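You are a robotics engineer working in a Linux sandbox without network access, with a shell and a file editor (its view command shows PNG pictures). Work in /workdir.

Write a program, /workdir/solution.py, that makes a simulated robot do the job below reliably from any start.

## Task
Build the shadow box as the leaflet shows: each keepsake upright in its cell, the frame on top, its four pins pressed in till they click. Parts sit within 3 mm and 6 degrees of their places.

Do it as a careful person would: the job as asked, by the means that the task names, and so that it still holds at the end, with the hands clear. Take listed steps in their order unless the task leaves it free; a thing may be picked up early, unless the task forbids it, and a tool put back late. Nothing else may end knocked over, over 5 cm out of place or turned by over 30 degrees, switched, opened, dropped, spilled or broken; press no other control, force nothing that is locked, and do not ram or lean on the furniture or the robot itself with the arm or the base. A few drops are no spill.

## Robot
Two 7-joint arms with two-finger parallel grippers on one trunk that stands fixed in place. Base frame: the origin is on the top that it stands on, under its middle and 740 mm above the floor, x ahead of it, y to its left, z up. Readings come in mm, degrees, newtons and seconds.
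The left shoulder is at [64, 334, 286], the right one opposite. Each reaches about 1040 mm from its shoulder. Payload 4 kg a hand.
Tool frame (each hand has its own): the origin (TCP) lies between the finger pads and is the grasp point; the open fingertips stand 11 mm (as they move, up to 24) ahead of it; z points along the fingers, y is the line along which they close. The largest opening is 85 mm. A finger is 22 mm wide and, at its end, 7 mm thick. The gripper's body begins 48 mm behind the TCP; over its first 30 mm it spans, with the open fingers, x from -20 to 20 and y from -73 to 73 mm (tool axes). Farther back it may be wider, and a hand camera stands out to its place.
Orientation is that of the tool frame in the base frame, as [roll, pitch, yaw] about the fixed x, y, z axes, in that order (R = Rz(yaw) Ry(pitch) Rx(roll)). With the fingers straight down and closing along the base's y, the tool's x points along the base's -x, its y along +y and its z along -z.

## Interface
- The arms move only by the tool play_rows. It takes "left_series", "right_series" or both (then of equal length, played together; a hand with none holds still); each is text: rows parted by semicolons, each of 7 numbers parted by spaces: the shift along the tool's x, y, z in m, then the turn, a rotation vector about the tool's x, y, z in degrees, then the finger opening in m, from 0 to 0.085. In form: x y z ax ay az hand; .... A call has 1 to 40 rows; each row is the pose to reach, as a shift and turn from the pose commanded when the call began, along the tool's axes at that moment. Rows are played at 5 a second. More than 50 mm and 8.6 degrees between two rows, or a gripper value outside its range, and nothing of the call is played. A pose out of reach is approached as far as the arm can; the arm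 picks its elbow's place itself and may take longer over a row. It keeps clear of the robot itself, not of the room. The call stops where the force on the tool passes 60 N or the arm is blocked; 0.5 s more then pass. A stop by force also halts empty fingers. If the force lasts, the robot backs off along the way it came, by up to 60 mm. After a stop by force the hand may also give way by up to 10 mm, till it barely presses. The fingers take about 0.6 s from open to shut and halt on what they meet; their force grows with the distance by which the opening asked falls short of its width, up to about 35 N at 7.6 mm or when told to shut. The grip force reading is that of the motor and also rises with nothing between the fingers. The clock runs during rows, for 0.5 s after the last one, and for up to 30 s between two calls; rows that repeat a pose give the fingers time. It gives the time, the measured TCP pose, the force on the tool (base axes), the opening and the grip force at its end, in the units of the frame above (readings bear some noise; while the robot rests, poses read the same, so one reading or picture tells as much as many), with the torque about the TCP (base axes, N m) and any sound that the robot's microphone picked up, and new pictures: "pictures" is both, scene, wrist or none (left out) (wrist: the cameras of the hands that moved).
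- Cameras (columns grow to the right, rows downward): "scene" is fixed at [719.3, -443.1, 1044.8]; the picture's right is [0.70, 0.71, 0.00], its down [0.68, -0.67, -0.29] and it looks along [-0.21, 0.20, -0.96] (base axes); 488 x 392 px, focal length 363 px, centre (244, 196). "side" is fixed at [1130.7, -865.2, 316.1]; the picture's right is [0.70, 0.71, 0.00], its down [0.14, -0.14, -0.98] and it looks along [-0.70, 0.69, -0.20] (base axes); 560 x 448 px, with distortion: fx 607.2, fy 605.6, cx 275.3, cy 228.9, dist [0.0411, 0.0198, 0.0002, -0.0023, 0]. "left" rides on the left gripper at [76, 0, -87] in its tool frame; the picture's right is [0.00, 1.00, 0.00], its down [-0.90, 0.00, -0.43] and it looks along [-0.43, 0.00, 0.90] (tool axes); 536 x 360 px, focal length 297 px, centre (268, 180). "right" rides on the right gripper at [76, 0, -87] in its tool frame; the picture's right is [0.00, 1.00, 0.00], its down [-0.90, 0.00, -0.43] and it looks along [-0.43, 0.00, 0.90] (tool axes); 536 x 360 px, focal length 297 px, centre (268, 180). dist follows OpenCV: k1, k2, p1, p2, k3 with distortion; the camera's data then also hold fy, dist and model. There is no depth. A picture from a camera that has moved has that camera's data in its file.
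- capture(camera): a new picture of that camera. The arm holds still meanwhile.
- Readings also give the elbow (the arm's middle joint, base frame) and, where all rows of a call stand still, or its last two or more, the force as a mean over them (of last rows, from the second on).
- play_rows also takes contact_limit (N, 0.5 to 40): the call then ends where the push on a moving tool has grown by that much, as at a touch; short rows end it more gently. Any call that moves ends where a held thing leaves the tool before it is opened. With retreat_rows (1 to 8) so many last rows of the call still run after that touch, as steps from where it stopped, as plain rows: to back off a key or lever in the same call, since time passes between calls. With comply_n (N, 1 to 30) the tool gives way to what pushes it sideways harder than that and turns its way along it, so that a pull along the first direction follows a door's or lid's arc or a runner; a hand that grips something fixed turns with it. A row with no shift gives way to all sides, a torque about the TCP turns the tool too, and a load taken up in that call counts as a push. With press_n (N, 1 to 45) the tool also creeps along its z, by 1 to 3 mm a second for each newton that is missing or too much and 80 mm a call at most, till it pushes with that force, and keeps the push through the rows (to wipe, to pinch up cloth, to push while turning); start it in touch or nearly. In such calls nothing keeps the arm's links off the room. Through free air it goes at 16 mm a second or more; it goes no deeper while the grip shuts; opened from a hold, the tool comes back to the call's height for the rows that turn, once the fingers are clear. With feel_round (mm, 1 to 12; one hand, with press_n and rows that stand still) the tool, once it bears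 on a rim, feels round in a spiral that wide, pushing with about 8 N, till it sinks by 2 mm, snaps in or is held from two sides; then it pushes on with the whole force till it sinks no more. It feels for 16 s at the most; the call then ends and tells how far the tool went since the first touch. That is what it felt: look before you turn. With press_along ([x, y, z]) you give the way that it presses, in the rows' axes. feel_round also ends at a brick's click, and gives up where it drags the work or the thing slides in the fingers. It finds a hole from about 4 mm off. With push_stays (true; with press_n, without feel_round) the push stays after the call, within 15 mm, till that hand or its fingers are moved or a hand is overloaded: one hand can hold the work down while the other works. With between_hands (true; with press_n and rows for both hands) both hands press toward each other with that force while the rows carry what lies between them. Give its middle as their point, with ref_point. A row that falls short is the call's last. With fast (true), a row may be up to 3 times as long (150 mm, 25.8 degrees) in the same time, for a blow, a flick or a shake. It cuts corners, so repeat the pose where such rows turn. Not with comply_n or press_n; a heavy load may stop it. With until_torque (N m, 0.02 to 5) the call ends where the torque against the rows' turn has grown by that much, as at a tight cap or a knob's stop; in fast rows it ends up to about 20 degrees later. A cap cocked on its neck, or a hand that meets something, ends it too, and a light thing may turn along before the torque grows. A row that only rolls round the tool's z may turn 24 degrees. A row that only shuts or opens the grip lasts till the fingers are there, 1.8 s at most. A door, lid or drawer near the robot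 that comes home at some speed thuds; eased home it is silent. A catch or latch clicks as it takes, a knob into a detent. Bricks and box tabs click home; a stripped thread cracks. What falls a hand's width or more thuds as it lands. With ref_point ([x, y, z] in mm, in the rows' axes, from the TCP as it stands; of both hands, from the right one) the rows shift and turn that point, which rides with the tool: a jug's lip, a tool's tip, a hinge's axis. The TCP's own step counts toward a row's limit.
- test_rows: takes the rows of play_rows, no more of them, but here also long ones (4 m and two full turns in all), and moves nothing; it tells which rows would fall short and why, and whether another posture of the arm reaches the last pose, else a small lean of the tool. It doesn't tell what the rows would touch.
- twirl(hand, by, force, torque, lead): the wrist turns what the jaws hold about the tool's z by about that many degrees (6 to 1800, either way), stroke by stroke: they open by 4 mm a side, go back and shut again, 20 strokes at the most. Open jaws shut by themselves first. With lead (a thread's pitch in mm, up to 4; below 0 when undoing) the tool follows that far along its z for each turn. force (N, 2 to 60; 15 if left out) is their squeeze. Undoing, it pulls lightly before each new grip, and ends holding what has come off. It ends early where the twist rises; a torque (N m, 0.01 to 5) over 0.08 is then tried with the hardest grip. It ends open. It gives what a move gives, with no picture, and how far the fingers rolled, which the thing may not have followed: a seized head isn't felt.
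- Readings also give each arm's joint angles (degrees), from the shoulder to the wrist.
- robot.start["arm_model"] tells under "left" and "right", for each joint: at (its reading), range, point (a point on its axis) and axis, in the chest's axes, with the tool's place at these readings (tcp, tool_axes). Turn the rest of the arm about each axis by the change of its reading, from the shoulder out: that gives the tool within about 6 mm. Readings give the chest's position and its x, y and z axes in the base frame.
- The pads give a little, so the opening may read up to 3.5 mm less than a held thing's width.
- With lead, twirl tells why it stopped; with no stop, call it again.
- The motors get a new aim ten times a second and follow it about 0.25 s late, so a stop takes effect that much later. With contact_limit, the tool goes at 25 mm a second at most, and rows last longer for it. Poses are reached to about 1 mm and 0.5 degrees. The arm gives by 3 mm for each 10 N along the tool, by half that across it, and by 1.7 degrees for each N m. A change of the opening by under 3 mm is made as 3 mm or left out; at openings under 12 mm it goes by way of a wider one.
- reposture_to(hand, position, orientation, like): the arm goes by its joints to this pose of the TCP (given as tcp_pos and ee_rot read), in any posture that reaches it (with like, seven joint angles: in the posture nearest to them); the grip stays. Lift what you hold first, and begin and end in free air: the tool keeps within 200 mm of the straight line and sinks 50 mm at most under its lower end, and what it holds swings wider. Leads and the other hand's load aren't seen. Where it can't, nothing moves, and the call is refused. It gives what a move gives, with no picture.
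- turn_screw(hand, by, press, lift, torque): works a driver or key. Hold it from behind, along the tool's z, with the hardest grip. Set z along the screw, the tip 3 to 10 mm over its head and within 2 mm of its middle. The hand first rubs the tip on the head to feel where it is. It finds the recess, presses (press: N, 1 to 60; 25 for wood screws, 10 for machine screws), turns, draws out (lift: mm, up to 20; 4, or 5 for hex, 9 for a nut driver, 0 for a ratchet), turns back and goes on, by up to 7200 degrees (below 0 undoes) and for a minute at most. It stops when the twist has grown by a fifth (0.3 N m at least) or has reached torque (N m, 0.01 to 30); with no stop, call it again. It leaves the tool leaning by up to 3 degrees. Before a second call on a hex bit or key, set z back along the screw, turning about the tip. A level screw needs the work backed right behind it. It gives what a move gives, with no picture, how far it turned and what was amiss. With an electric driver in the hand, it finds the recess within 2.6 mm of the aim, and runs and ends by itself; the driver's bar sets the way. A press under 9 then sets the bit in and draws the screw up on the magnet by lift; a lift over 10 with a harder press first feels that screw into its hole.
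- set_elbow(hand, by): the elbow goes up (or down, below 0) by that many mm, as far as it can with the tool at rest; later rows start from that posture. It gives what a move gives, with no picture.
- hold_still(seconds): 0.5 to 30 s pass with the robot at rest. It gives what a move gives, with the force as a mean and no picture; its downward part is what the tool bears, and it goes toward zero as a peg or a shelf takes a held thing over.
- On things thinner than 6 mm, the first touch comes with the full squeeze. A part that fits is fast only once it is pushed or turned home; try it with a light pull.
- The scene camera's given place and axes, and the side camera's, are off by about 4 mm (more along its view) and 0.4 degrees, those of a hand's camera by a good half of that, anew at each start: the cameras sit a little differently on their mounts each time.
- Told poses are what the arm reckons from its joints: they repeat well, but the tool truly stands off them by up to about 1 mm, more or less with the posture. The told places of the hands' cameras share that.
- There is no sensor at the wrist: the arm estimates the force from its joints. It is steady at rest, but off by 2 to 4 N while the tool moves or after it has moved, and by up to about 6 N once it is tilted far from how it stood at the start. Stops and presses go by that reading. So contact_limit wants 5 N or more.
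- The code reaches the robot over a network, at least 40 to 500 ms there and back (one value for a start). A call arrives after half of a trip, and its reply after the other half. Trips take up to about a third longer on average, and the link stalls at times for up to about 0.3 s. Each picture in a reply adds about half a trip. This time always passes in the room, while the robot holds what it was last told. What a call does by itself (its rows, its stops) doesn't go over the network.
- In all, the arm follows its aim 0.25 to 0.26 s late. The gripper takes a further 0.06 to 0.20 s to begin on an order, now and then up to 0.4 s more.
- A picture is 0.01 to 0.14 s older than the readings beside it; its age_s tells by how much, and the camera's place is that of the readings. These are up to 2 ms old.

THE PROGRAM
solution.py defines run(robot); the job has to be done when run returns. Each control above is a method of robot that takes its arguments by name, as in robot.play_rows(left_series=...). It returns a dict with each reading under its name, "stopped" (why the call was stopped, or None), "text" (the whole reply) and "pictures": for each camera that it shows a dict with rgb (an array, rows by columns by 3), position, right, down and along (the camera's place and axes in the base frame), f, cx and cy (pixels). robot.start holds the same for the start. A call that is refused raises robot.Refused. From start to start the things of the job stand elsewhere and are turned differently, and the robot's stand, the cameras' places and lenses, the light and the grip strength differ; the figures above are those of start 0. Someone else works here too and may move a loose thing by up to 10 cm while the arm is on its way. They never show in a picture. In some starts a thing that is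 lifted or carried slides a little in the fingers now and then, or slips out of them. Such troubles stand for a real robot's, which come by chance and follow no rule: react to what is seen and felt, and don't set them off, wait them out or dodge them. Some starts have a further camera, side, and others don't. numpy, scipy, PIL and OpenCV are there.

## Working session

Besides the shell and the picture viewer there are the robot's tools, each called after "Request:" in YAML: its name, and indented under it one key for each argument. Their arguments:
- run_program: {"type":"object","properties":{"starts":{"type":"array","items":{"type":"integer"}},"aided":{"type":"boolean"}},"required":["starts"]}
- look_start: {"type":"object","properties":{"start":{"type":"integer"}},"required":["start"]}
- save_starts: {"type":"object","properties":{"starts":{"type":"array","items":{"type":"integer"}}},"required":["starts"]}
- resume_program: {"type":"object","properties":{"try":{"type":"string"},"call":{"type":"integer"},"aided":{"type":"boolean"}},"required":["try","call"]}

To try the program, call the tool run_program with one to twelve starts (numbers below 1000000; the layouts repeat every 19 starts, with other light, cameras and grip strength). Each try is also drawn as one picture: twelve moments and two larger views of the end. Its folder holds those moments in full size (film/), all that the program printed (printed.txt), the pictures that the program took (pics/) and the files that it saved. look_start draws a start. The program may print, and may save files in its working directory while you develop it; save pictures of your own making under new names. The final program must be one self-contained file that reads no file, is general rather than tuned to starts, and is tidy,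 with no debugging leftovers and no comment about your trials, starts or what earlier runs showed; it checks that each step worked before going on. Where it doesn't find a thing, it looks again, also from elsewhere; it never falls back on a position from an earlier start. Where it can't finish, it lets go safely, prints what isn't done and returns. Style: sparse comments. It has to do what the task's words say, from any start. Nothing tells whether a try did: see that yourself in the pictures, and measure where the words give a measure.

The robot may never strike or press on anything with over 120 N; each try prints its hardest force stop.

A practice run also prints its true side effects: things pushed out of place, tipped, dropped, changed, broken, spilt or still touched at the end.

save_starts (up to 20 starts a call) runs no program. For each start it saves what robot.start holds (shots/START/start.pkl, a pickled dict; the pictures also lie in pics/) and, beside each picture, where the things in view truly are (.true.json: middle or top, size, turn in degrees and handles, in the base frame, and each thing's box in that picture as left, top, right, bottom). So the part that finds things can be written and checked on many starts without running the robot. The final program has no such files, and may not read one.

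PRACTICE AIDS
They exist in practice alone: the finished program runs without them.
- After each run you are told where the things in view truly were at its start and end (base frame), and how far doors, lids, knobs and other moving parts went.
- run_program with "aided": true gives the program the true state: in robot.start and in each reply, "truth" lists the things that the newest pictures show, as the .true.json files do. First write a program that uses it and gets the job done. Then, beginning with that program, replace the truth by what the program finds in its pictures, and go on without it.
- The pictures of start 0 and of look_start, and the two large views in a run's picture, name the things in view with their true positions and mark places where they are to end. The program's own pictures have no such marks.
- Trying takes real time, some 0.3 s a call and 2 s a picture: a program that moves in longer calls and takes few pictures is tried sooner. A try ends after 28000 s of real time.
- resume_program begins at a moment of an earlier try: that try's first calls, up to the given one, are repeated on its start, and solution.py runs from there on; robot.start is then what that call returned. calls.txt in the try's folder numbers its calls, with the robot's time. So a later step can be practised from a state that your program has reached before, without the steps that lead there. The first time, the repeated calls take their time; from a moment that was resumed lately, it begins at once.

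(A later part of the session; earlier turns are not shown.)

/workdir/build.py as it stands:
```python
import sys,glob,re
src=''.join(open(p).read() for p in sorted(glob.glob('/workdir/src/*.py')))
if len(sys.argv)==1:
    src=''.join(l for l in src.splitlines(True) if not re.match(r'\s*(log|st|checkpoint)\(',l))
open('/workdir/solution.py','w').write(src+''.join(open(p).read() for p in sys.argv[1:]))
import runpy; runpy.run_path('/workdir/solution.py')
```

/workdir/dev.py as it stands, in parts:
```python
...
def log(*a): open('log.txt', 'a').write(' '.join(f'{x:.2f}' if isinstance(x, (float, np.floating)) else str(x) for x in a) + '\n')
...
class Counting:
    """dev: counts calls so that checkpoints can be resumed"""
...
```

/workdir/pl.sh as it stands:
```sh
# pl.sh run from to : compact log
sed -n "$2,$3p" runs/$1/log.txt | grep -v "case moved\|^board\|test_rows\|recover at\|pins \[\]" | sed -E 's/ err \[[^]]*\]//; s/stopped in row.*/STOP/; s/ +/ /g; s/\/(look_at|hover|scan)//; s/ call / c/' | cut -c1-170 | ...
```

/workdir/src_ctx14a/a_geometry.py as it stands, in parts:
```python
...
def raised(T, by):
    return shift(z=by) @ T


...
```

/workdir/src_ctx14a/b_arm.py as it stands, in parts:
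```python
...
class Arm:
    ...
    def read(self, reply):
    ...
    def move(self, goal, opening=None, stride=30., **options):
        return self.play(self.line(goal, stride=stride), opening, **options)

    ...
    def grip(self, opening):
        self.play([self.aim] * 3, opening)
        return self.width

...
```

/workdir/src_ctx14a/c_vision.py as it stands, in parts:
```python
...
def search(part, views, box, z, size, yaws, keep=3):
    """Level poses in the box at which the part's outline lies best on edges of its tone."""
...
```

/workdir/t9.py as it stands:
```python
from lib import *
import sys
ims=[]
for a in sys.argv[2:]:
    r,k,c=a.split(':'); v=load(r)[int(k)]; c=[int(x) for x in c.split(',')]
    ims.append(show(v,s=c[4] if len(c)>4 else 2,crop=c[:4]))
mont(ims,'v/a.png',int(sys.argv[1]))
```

```bash
cd /workdir; n=$(grep -n "cp 6 " runs/093_start123/log.txt | head -1 | cut -d: -f1); ./pl.sh 093_start123 $n $((n+100)); grep -n "crack" runs/093_start123/trace.txt | cut -c1-250
```

```text
 cp 6 c335
STEP the spool 625.60
 located [ 135.7 -216.7 8.3 173. 0.7] 0.88
 plan right 2.90 2.25 24
 #57 see_tile r c339 seen [ 137.2 -217.3 10.8 173.2 2.4] 0.92
 gripped at [ 137.7 -213.1 37.2] F [3.2 0.2 1.4] w 22.30 
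SETBACK the spool it was not gripped 
STEP the spool 646.90
 located None 0
 #58 look_at_case r c350 #59 inspect r c352 rests [-0. 4.03 12.43 34. 0. -0. ] 0.00
 located [ 665.3 -229.6 9. 91.6 0.4] 0.26
 #60 locate r c356 located [ 134.3 -216.5 8.6 172.8 0.8] 0.69
 plan right 5.93 2.25 24
 elbow right [ 44.9 38.2 -36.4 135.2 30.9 49.6 -26.4]
 #61 see_tile r c361 seen [ 137.2 -224.4 3.9 173. 0.6] 0.88
 gripped at [ 138.4 -210.9 37.2] F [2.2 0.7 0.4] w 22.00 
SETBACK the spool it was not gripped 
STEP the spool 679.60
 located None 0
 #62 look_at_case r c371 #63 inspect r c373 rests [ 0. 4.03 12.43 34. -0. 0. ] 0.00
 located [ 665.4 -229.7 9.2 92.2 0.3] 0.23
 #64 locate r c377 located [ 134.6 -217.2 8.5 -7.6 1.1] 0.72
 #65 bring_near r c380 relay 5.00 1.58 [[332.0, -107.0, 8.0], [332.0, -149.0, 8.0], [332.0, -189.0, 8.0], [332.0, -231.0, 8.0]]
 plan left 1.58 0.25 24
 #66 see_tile l c387 seen [ 137.8 -221.7 2.7 -7.8 3.2] 0.94
 gripped at [ 137.8 -218.7 36.9] F [ 0.4 1.3 -4.5] w 22.30 
SETBACK the spool it was not gripped 
STEP the spool 723.10
 located None 0
 #67 look_at_case r c401 located [ 421.9 -167.2 35.8 90.2 0.3] 0.03
 #68 locate r c404 located [ 134.9 -217.2 8.2 171.8 0.6] 0.72
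 #69 bring_near r c407 relay 5.89 1.44 [[332.0, -107.0, 8.0], [332.0, -149.0, 8.0], [332.0, -191.0, 8.0], [332.0, -231.0, 8.0]]
 plan left 2.49 1.00 24
 #70 see_tile l c413 seen [ 139.3 -215. 4.2 174.1 14.2] 0.52
 gripped at [ 139.4 -214.7 37.1] F [ 2.3 -0.8 -3. ] w 22.30 
SETBACK the spool it was not gripped 
STEP the spool 774.50
 located None 0
 #71 look_at_case r c426 #72 inspect r c428 rests [-4.72 0. 14.67 0. 34. -0. ] 0.00
 located [ 426.1 -163.3 35.7 -180. 0.2] 0.03
 #73 locate r c431 located [ 136. -217.7 8.3 171.5 0.9] 0.67
 #74 bring_near r c434 relay 6.86 1.41 [[332.0, -107.0, 8.0], [332.0, -147.0, 8.0], [332.0, -189.0, 8.0], [332.0, -229.0, 8.0]]
 plan left 2.80 2.00 24
 elbow left [ 54.8 57.9 -36.4 72.5 13.4 62.9 103.9]
 #75 see_tile l c442 seen [ 140.2 -216.7 8.4 172.4 9.4] 0.65
SETBACK the spool it slipped out of the fingers 
STEP the spool 831.60
 located None 0
 #76 look_at_case r c456 #77 inspect r c458 rests [-4.72 0. 14.67 0. 34. 0. ] 0.00
 located [ 426. -163.4 36.1 -179.9 0.4] 0.03
 #78 locate r c461 located [ 135.2 -219.8 8.2 172.7 1.1] 0.33
 #79 locate r c464 located [ 135.2 -219.8 8.2 172.7 1.1] 0.33
 #80 locate l c470 located [ 135.2 -219.8 8.2 172.7 1.1] 0.33
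 #81 locate r c476 located [ 135.2 -219.8 8.2 172.7 1.1] 0.33
275:343 640.0 right at [ 137.7 -213.1   37.3] rot [-179.9, 27.5, 83.1] q [ 69.5  36.3  -0.1 138.8  11.7  32.4   2.1] F [3.3 0.1 0.8] w 23.6 ['heard: crack', 'stopped in row 3 (right hand): the held thing left the tool; the commanded pose is now the m
```

```bash
cd /workdir; awk '$1>=338 && $1<=347' runs/093_start123/trace.txt | sed -E 's/q \[[^]]*\]//' | cut -c1-220; echo; awk '$1>=153 && $1<=163' runs/093_start116/trace.txt | sed -E 's/q \[[^]]*\]//' | cut -c1-220; awk '$1>=177 && $1<=185' runs/093_start116/trace.txt | sed -E 's/q \[[^]]*\]//' | cut -c1-220;  rm -f v/a.png; python3 t9.py 3 093_start116:30:180,100,360,280 093_start116:33:180,100,360,280 093_start116:48:180,100,360,280 093_start123:57:180,100,360,280 093_start123:61:180,100,360,280 093_start123:66:180,100,360,280
```

```text
338 634.2 right at [ 136.3 -211.8   68.6] rot [179.3, 30.5, 82.8]  F [1.3 1.9 0.6] w 70.1 []
340 635.3 right at [ 137.6 -213.    59.5] rot [180.0, 27.4, 83.0]  F [ 2.4  1.7 -0.3] w 36.0 []
341 637.1 right at [ 137.7 -213.2   37. ] rot [-180.0, 27.5, 83.1]  F [2.1 1.1 1.4] w 36.0 []
342 638.5 right at [ 137.7 -213.1   37. ] rot [-180.0, 27.5, 83.1]  F [2.2 1.  1.3] w 26.0 []
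343 640.0 right at [ 137.7 -213.1   37.3] rot [-179.9, 27.5, 83.1]  F [3.3 0.1 0.8] w 23.6 ['heard: crack', 'stopped in row 3 (right hand): the held thing left the tool; the commanded pose is now the measured one']
344 640.8 right at [ 137.7 -213.1   37.3] rot [-179.9, 27.5, 83.1]  F [3.2 0.2 0.9] w 23.6 []
345 641.9 right at [ 137.7 -213.1   37.2] rot [-179.9, 27.5, 83.1]  F [3.3 0.2 0.8] w 26.4 []
346 643.3 right at [ 137.7 -213.1   37.2] rot [-179.9, 27.5, 83.1]  F [3.2 0.2 1.4] w 22.3 []
347 644.7 right at [ 137.7 -213.1   37.2] rot [-179.9, 27.5, 83.1]  F [3.2 0.2 1.3] w 27.6 []

153 312.4 left at [ 246.2 -208.2   69.6] rot [179.9, 10.1, 86.7]  F [-2.1 -0.1  0.2] w 70.4 []
155 314.2 left at [ 247.7 -210.3   57.2] rot [179.7, 9.5, 86.9]  F [-0.7  0.7  0.2] w 31.4 []
156 316.2 left at [ 247.8 -210.4   36.3] rot [179.7, 9.5, 87.0]  F [-1.  -0.3  3.3] w 31.4 []
157 317.8 left at [ 246.  -210.8   36.4] rot [179.8, 9.6, 86.9]  F [-1.2 -1.   4. ] w 21.8 []
158 319.4 left at [ 246.2 -210.6   36.9] rot [179.9, 9.7, 86.9]  F [-1.1 -0.4  3.4] w 18.2 []
159 320.8 left at [ 246.9 -210.2   36.6] rot [179.9, 9.8, 86.9]  F [-0.6 -0.8  4.1] w 21.8 []
160 322.9 left at [ 247.2 -210.5   36.8] rot [179.9, 9.4, 86.8]  F [-1.4 -0.7  3.4] w 17.6 []
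161 324.5 left at [ 247.2 -210.1   36.5] rot [180.0, 9.3, 86.8]  F [-1.2  0.1  4.3] w 22.7 []
162 326.9 left at [ 247.6 -209.9   80.2] rot [179.9, 9.4, 86.8]  F [-2.2  0.9  1.4] w 22.7 []
163 330.1 left at [ 284.2 -151.3  232.9] rot [175.0, 2.2, 20.5]  F [-0.5 -1.2 -0.3] w 22.7 []
178 365.9 left at [ 248.7 -209.3   58.9] rot [-179.9, -9.9, -97.1]  F [-1.4  0.3  0.4] w 30.7 []
179 367.9 left at [ 248.4 -209.7   36.5] rot [-179.9, -9.9, -97.1]  F [-2.1  0.3  0.6] w 31.4 []
180 369.5 left at [ 248.5 -209.8   36.8] rot [-179.9, -9.9, -97.1]  F [-1.7  0.4  1.7] w 21.1 []
181 371.1 left at [ 248.5 -209.7   36.9] rot [-179.9, -9.9, -97.1]  F [-1.8  0.8  1.4] w 17.9 []
182 372.5 left at [ 248.5 -209.7   36.9] rot [-179.9, -9.9, -97.1]  F [-1.8  0.6  1.1] w 21.1 []
183 373.9 left at [ 248.5 -209.7   37. ] rot [-179.9, -9.9, -97.1]  F [-1.9  1.   1.3] w 17.6 []
184 375.4 left at [ 248.5 -209.7   36.9] rot [-179.9, -9.9, -97.1]  F [-1.6  1.   0.9] w 22.4 []
185 377.9 left at [ 248.7 -209.4   80.4] rot [-179.9, -9.9, -97.1]  F [-2.2 -0.4 -1.6] w 22.4 []
```

View /workdir/v/a.png

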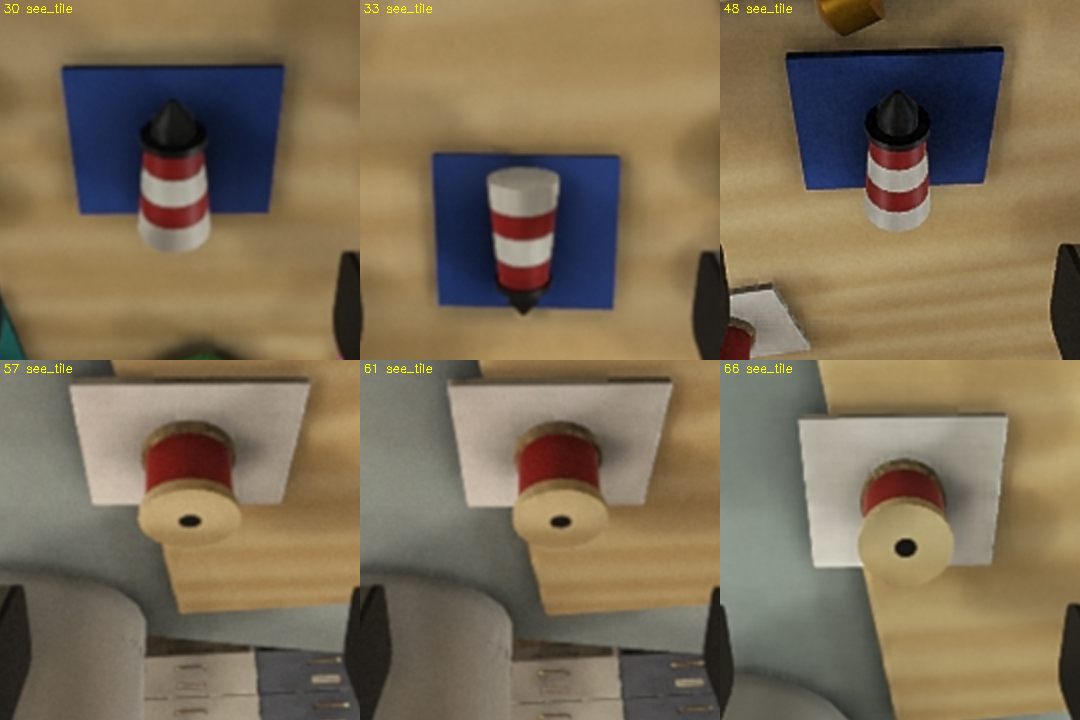

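```bash
cd /workdir; cat > t44.py <<'EOF'
import glob,re,sys
import numpy as np
name=sys.argv[1]
for d in sorted(sum((glob.glob(f'runs/{r}*') for r in sys.argv[2:]),[])):
    try: L=open(d+'/log.txt').read().split('\n')
    except: continue
    tr={}
    for l in open(d+'/trace.txt'):
        tr.setdefault(int(l.split()[0]),l)
    step='';seen=None;first=True
    for i,l in enumerate(L):
        if l.startswith('STEP'): step=l
        if 'see_tile' in l: c=int(l.split()[-1]); seen=[float(x) for x in re.findall(r'-?\d+\.?\d*',L[i+1])]
        if l.startswith('   gripped') and name in step and first:
            first=False
            rows=[tr[k] for k in range(c+1,c+9) if k in tr]
            ws=[float(re.search(r' w ([\d.]+)',r).group(1)) for r in rows]
            rot=eval(re.search(r'rot (\[.*?\])',rows[2]).group(1))
            at=[float(x) for x in re.search(r'at \[(.*?)\]',rows[2]).group(1).split()]
            bad=L[i+1].startswith('SETBACK')
            print(d[5:8],d.split('start')[1].ljust(3),rows[0].split()[2][0],'lean %3.0f roll %2.0f'%(rot[1],180-abs(rot[0])),'z %.1f'%at[2],'tile z %.1f tilt %.1f'%(seen[2],seen[4]),ws[1:7],'CRACK' if any('crack' in r for r in rows) else '','BAD' if bad else '')
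EOF
python3 t44.py spool 085 088 090 093; python3 t44.py lighthouse 085 088 090 093
```

```text
085 84  r lean  28 roll  0 z 37.2 tile z 10.4 tilt 2.3 [36.5, 26.5, 23.5, 26.5, 23.5, 23.5]  
085 85  r lean  27 roll  0 z 37.1 tile z 10.6 tilt 2.6 [36.4, 26.3, 24.1, 24.1, 26.6, 23.8]  
085 86  r lean -11 roll  0 z 36.5 tile z 10.3 tilt 0.9 [36.5, 26.4, 24.0, 26.9, 23.5, 23.5]  
085 87  l lean  -3 roll  0 z 35.5 tile z 10.6 tilt 2.9 [36.3, 26.5, 23.9, 26.9, 23.9, 23.7]  
085 88  r lean  28 roll  0 z 37.1 tile z 10.4 tilt 2.5 [36.5, 26.5, 23.5, 26.5, 23.5, 23.5]  
085 89  r lean  28 roll  0 z 37.1 tile z 10.7 tilt 2.5 [36.1, 26.0, 23.5, 26.0, 23.5, 23.5]  
085 90  l lean -12 roll  6 z 34.0 tile z 9.6 tilt 13.0 [36.3, 26.3, 24.1, 26.6, 23.7, 23.7]  
085 91  r lean  28 roll  0 z 37.1 tile z 10.6 tilt 2.7 [36.5, 26.4, 23.7, 24.0, 26.9, 23.7]  
085 92  r lean -22 roll  0 z 36.9 tile z 10.1 tilt 2.7 [36.0, 26.0, 23.6, 26.4, 22.8, 22.8]  
085 94  l lean  -2 roll  1 z 35.1 tile z 9.9 tilt 2.4 [36.4, 26.5, 23.9, 26.7, 23.7, 23.7]  
085 95  l lean   8 roll  1 z 36.8 tile z 10.6 tilt 2.0 [36.1, 26.0, 23.5, 26.3, 23.5, 23.5]  
088 100 l lean   5 roll 10 z 34.0 tile z 9.4 tilt 10.7 [36.0, 26.1, 24.1, 26.4, 23.5, 23.5]  
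088 101 r lean  18 roll  0 z 37.0 tile z 10.3 tilt 2.7 [35.9, 26.0, 23.9, 26.5, 23.7, 23.7]  
088 102 r lean  17 roll  0 z 37.0 tile z 10.7 tilt 2.4 [36.0, 26.0, 23.6, 26.4, 23.6, 23.6]  
088 103 r lean  28 roll  0 z 37.1 tile z 10.7 tilt 2.6 [36.0, 25.9, 23.7, 26.9, 31.7, 36.8]  BAD
088 104 l lean -16 roll  0 z 36.8 tile z 9.0 tilt 5.7 [36.0, 26.0, 23.6, 26.0, 23.6, 23.6]  
088 105 r lean   7 roll  0 z 35.8 tile z 10.3 tilt 2.8 [36.1, 25.8, 23.9, 26.2, 23.6, 23.6]  
088 106 l lean  -3 roll  1 z 35.5 tile z 10.3 tilt 2.7 [36.4, 26.9, 24.1, 26.3, 23.5, 23.5]  
088 96  l lean  10 roll  0 z 31.5 tile z 6.8 tilt 10.7 [36.0, 26.1, 23.7, 26.4, 23.7, 23.7]  
088 97  l lean  -3 roll  0 z 35.7 tile z 10.6 tilt 3.0 [35.8, 25.9, 23.7, 26.2, 23.7, 23.7]  
088 98  r lean  28 roll  0 z 37.1 tile z 10.5 tilt 2.5 [35.9, 26.0, 23.9, 26.9, 23.5, 23.5]  
088 99  r lean  28 roll  0 z 37.2 tile z 10.5 tilt 2.3 [36.4, 26.5, 24.1, 26.9, 23.5, 23.5]  
090 103 r lean  27 roll  0 z 37.1 tile z 10.8 tilt 2.6 [36.0, 25.9, 23.7, 26.4, 23.2, 23.2]  
090 104 r lean  28 roll  0 z 37.0 tile z 10.4 tilt 2.4 [36.4, 26.4, 23.2, 26.0, 23.6, 23.6]  
090 106 l lean  -3 roll  0 z 35.6 tile z 10.4 tilt 2.9 [36.4, 26.3, 24.1, 26.9, 23.5, 23.5]  
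090 107 r lean  27 roll  0 z 37.4 tile z 10.5 tilt 2.7 [36.4, 26.4, 23.6, 26.8, 23.6, 23.6]  
090 108 r lean  27 roll  0 z 37.1 tile z 10.3 tilt 2.7 [36.4, 26.0, 24.0, 26.4, 23.6, 23.6]  
090 109 l lean  -6 roll 10 z 34.7 tile z 10.2 tilt 11.9 [36.5, 26.4, 23.7, 26.4, 22.7, 22.7]  
090 110 r lean  27 roll  0 z 37.3 tile z 10.6 tilt 2.5 [36.3, 26.4, 24.0, 26.7, 23.7, 23.7]  
090 112 r lean -35 roll 10 z 33.4 tile z 7.3 tilt 9.2 [35.9, 26.0, 23.9, 26.8, 23.7, 23.7]  BAD
090 113 l lean  -2 roll  0 z 35.0 tile z 10.0 tilt 1.6 [36.5, 26.4, 24.0, 26.9, 23.7, 23.7]  
090 114 l lean   8 roll  1 z 36.6 tile z 10.2 tilt 2.1 [36.0, 26.0, 24.0, 26.4, 23.6, 23.6]  
090 115 l lean   2 roll  0 z 31.9 tile z 6.9 tilt 11.5 [36.0, 25.9, 24.0, 26.4, 23.5, 23.5]  
093 117 r lean  32 roll  0 z 36.9 tile z 10.8 tilt 2.5 [36.5, 26.5, 23.5, 25.9, 23.5, 23.5]  
093 118 r lean  28 roll  0 z 37.0 tile z 10.5 tilt 2.3 [36.4, 26.4, 23.6, 23.6, 26.8, 23.2]  
093 119 l lean  -8 roll  9 z 34.8 tile z 9.6 tilt 11.9 [36.4, 26.4, 24.0, 26.8, 23.6, 23.6]  
093 120 r lean  17 roll  0 z 37.1 tile z 10.2 tilt 2.7 [36.0, 26.5, 23.9, 26.8, 23.6, 23.6]  
093 121 r lean  17 roll  0 z 37.0 tile z 10.2 tilt 2.9 [36.0, 26.0, 24.0, 26.4, 23.6, 23.6]  
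093 122 r lean  28 roll  0 z 37.2 tile z 10.7 tilt 2.5 [36.0, 25.9, 23.6, 26.5, 23.6, 23.6]  
093 123 r lean  28 roll  0 z 37.0 tile z 10.8 tilt 2.4 [36.0, 26.0, 23.6, 23.6, 26.4, 22.3] CRACK BAD
093 124 r lean -10 roll  0 z 36.6 tile z 7.7 tilt 1.0 [36.1, 26.0, 23.5, 26.4, 23.1, 23.1]  
093 125 l lean  -3 roll  0 z 35.8 tile z 10.7 tilt 2.8 [35.6, 26.8, 23.6, 26.4, 23.6, 23.6]  
093 126 r lean  28 roll  0 z 37.1 tile z 11.1 tilt 2.4 [36.0, 25.9, 24.0, 26.4, 23.5, 23.5]  
093 127 r lean  27 roll  0 z 36.9 tile z 10.3 tilt 2.4 [36.4, 26.4, 23.6, 26.4, 23.6, 23.6]  
085 84  l lean  -0 roll  0 z 35.5 tile z 9.7 tilt 0.4 [31.3, 21.3, 18.4, 21.6, 18.4, 18.4]  
085 85  l lean   0 roll  0 z 34.9 tile z 9.3 tilt 0.3 [31.3, 21.2, 18.4, 21.6, 18.4, 18.4]  
085 86  r lean  10 roll  0 z 36.3 tile z 9.4 tilt 0.0 [31.2, 21.6, 18.7, 21.1, 18.5, 18.5]  
085 87  l lean -21 roll  0 z 37.3 tile z 9.6 tilt 1.0 [31.3, 21.2, 18.4, 21.2, 17.9, 22.8]  BAD
085 88  l lean  -0 roll  0 z 35.1 tile z 10.0 tilt 0.3 [31.3, 21.3, 18.4, 21.6, 18.4, 18.4]  
085 89  r lean  10 roll  0 z 36.3 tile z 9.8 tilt 0.4 [30.8, 20.7, 18.5, 21.3, 18.5, 18.5]  
085 90  l lean -19 roll  1 z 37.8 tile z 9.7 tilt 1.2 [31.1, 21.1, 18.5, 21.1, 18.5, 18.5]  
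085 91  l lean  -0 roll  0 z 35.1 tile z 9.2 tilt 0.1 [31.2, 21.1, 18.4, 21.6, 18.4, 18.4]  
085 92  r lean  10 roll  0 z 36.3 tile z 9.6 tilt 0.2 [31.3, 21.2, 18.9, 21.6, 18.9, 18.9]  
085 94  r lean  10 roll  0 z 36.5 tile z 10.1 tilt 0.3 [30.8, 20.9, 18.3, 20.9, 18.8, 18.8]  
085 95  l lean  -0 roll  0 z 35.5 tile z 9.6 tilt 0.6 [30.8, 20.7, 18.8, 20.7, 18.5, 18.5]  
088 100 l lean  -0 roll  0 z 35.4 tile z 9.3 tilt 0.1 [31.3, 21.5, 18.3, 20.9, 18.3, 18.3]  
088 101 r lean  10 roll  0 z 36.8 tile z 8.7 tilt 0.3 [31.2, 21.3, 18.5, 21.3, 18.5, 18.5]  
088 102 r lean  10 roll  0 z 35.8 tile z 9.3 tilt 0.2 [31.2, 21.2, 18.4, 20.8, 18.0, 18.0]  
088 103 l lean   0 roll  0 z 35.6 tile z 8.7 tilt 0.4 [31.2, 21.1, 18.9, 21.6, 18.9, 18.9]  
088 104 l lean   0 roll  0 z 35.1 tile z 9.7 tilt 0.4 [31.2, 21.2, 18.4, 21.2, 18.0, 18.0]  
088 105 r lean -10 roll  0 z 36.5 tile z 10.4 tilt 0.0 [31.2, 21.3, 18.2, 21.3, 18.2, 18.2]  
088 106 l lean  -0 roll  0 z 35.9 tile z 8.9 tilt 0.1 [31.1, 21.3, 18.8, 21.6, 18.8, 18.8]  
088 96  l lean -20 roll  1 z 37.1 tile z 10.3 tilt 0.7 [31.2, 21.3, 18.3, 21.6, 18.3, 18.3]  
088 97  l lean -10 roll  0 z 36.7 tile z 10.2 tilt 0.2 [31.4, 21.1, 18.2, 21.8, 18.2, 18.2]  
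088 98  l lean  -0 roll  1 z 35.4 tile z 9.7 tilt 0.7 [31.3, 21.2, 18.5, 21.6, 18.5, 18.5]  
088 99  l lean  -0 roll  0 z 36.0 tile z 10.0 tilt 0.1 [31.3, 21.1, 18.7, 21.8, 18.4, 18.4]  
090 103 l lean  -0 roll  0 z 36.0 tile z 8.9 tilt 0.4 [31.2, 21.1, 18.9, 21.6, 18.9, 18.9]  
090 104 l lean  -0 roll  0 z 35.1 tile z 9.7 tilt 0.2 [31.2, 21.2, 18.4, 21.6, 18.4, 18.4]  
090 106 l lean   0 roll  0 z 35.3 tile z 9.0 tilt 0.2 [31.1, 21.3, 18.8, 21.6, 18.8, 18.8]  
090 107 l lean  -0 roll  0 z 35.0 tile z 9.5 tilt 0.1 [31.2, 21.2, 18.4, 21.6, 18.4, 18.4]  
090 108 l lean  -0 roll  0 z 35.3 tile z 9.4 tilt 0.3 [31.2, 21.2, 18.4, 21.6, 18.4, 18.4]  
090 109 l lean -20 roll  0 z 36.9 tile z 8.3 tilt 1.7 [31.2, 21.1, 18.4, 21.1, 18.4, 18.4]  
090 110 l lean  -0 roll  0 z 34.9 tile z 9.5 tilt 0.1 [31.2, 21.3, 18.3, 20.7, 18.3, 18.3]  
090 111 r lean  10 roll  0 z 36.6 tile z 9.0 tilt 0.2 [30.7, 20.9, 18.3, 21.2, 18.3, 18.3]  
090 112 l lean   0 roll  0 z 34.8 tile z 10.1 tilt 0.4 [31.2, 21.3, 18.7, 21.6, 18.7, 18.7]  
090 113 r lean -10 roll  0 z 36.8 tile z 10.5 tilt 0.6 [30.7, 20.8, 18.9, 21.1, 18.4, 18.4]  
090 114 l lean  -0 roll  0 z 35.1 tile z 9.7 tilt 0.4 [31.2, 21.2, 18.4, 21.2, 18.4, 18.4]  
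090 115 l lean -19 roll  1 z 37.3 tile z 9.3 tilt 1.6 [31.2, 21.6, 18.5, 21.6, 18.5, 18.5]  
093 116 l lean  10 roll  0 z 36.4 tile z 9.2 tilt 0.5 [31.4, 21.8, 18.2, 21.8, 17.6, 22.7]  BAD
093 117 l lean   0 roll  0 z 35.6 tile z 8.8 tilt 0.5 [31.3, 21.3, 18.4, 21.6, 18.9, 18.9]  
093 118 l lean   0 roll  0 z 35.4 tile z 9.5 tilt 0.2 [31.2, 21.2, 18.4, 21.6, 18.4, 18.4]  
093 119 l lean  -1 roll  0 z 35.1 tile z 9.7 tilt 0.5 [31.2, 21.2, 18.8, 21.6, 18.8, 18.8]  
093 120 r lean  10 roll  0 z 36.5 tile z 9.3 tilt 0.4 [31.1, 21.6, 18.4, 21.6, 18.4, 18.4]  
093 121 r lean  10 roll  0 z 36.6 tile z 9.6 tilt 0.2 [30.8, 20.4, 18.4, 21.2, 18.0, 18.0]  
093 122 l lean   0 roll  0 z 36.0 tile z 8.8 tilt 0.3 [31.1, 21.2, 18.7, 21.6, 18.7, 18.7]  
093 123 l lean   0 roll  0 z 34.9 tile z 9.3 tilt 0.6 [31.3, 21.1, 18.3, 21.1, 18.3, 18.3]  
093 124 r lean -10 roll  0 z 36.8 tile z 10.2 tilt 0.3 [31.2, 21.1, 18.5, 21.1, 18.5, 18.5]  
093 125 l lean  20 roll  0 z 37.4 tile z 10.0 tilt 0.3 [31.2, 21.2, 18.4, 21.6, 18.4, 18.4]  
093 126 l lean   0 roll  0 z 35.2 tile z 9.6 tilt 0.4 [31.2, 21.1, 18.5, 21.1, 18.5, 18.5]  
093 127 l lean   0 roll  0 z 35.2 tile z 8.9 tilt 0.2 [31.2, 21.2, 18.4, 21.6, 18.4, 18.4]  
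```

```bash
cd /workdir; cat > exp.py <<'EOF'

def run(robot):
    robot = Counting(robot, 156)
    arm = Arm.__new__(Arm); arm.robot, arm.side = robot, 'left'; arm.read(robot.r.start); arm.aim = arm.at; arm.opening = 31
    base = arm.aim
    for dz in (2.5, 1.5, 0.5, -0.5, -1.5, -2.5):
        arm.move(raised(base, dz), stride=1)
        out = [f'dz {dz} z {arm.at[2,3]:.1f} Fz {arm.force[2]:.1f}']
        for o in (21.2, 18, 21.2, 17.4, 24):
            try: arm.grip(o)
            except Setback: out.append('LEFT')
            out.append(f"{arm.width}{'*' if 'crack' in arm.reply['text'] else ''}")
        print(*out)
EOF
python3 build.py dev.py exp.py
```

```text
(no output)
```

Request:
resume_program:
  try: "093_start116"
  call: 156

```text
start 116: the program ran to its end; ended at 370 s after 36 calls; force stops 0; side effects: none; picture: runs/094_start116/film.png
truly, at the start (base frame, mm): keepsake case middle [515.0, -172.0, 18.0], turned -82.0 degrees; lighthouse tile middle [248.0, -205.0, 19.0], turned -3.0 degrees; star tile middle [333.0, -128.0, 17.0], turned 0.0 degrees; boat tile middle [163.0, -282.0, 18.0], turned 3.0 degrees; compass tile middle [116.0, -83.0, 15.0], turned 39.0 degrees; heart tile middle [329.0, -305.0, 18.0], turned -169.0 degrees; bottle tile middle [181.0, 17.0, 10.0], turned -6.0 degrees; house tile middle [247.0, -320.0, 18.0], turned 38.0 degrees; photo tile middle [333.0, -205.0, 17.0], turned -3.0 degrees; spool tile middle [163.0, -205.0, 20.0], turned 0.0 degrees; long divider middle [758.0, -328.0, 17.0], turned 2.0 degrees; short divider middle [755.0, -262.0, 17.0], turned 2.0 degrees; long divider middle [756.0, -295.0, 17.0], turned 2.0 degrees; short divider middle [754.0, -229.0, 17.0],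 turned 2.0 degrees; glazed frame middle [749.0, -118.0, 20.0], turned 2.0 degrees; corner pin middle [112.0, -220.0, 6.0], turned -160.0 degrees
truly, at the end (base frame, mm): 
dz 2.5 z 37.6 Fz 0.4 21.1 18.9 21.8 LEFT 17.9 23.7
dz 1.5 z 37.5 Fz 0.7 20.8 17.9 20.8 17.9 24.0
dz 0.5 z 36.6 Fz 0.9 20.8 17.9 21.1 17.9 23.7
dz -0.5 z 36.6 Fz 1.3 19.5 17.9 21.8 17.9 23.7
dz -1.5 z 36.4 Fz 4.2 19.8 17.9 21.8 17.9 23.7
dz -2.5 z 36.2 Fz 4.2 19.2 17.9 21.1 17.9 23.7
```

```bash
cd /workdir && ls && wc -l src/*.py
```

```text
__pycache__
base.py
build.py
dev.py
e1.py
e10.py
e11.py
e12.py
e13.py
e14.py
e15.py
e16.py
e17.py
e18.py
e19.py
e2.py
e20.py
e21.py
e22.py
e23.py
e24.py
e25.py
e26.py
e27.py
e28.py
e29.py
e3.py
e30.py
e31.py
e32.py
e33.py
e34.py
e35.py
e36.py
e37.py
e38.py
e39.py
e4.py
e40.py
e41.py
e5.py
e6.py
e7.py
e8.py
e9.py
ed.py
exp.py
exp_drop.py
exp_t.py
inhand.py
kin.py
lf.py
lg.py
lib.py
log.txt
mont.py
ortho.py
pics
pl.sh
rs.py
runs
shots
solution.py
src
src_ctx10
src_ctx11
src_ctx12
src_ctx14a
src_ctx3
src_ctx4
src_ctx5
src_ctx6
src_ctx7
src_ctx8
src_ctx9
start0
t1.py
t10.py
t11.py
t12.py
t13.py
t14.py
t15.py
t16.py
t17.py
t18.py
t19.py
t2.py
t20.py
t21.py
t22.py
t23.py
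t24.py
t25.py
t26.py
t27.py
t28.py
t29.py
t3.py
t30.py
t31.py
t32.py
t33.py
t34.py
t35.py
t36.py
t37.py
t38.py
t39.py
t4.py
t40.py
t41.py
t42.py
t43.py
t44.py
t5.py
t6.py
t7.py
t8.py
t9.py
trace.txt
tt.py
v
   122 src/a_geometry.py
   234 src/b_arm.py
   263 src/c_vision.py
   487 src/d_parts.py
   324 src/e_bench.py
   721 src/f_job.py
  2151 total
```

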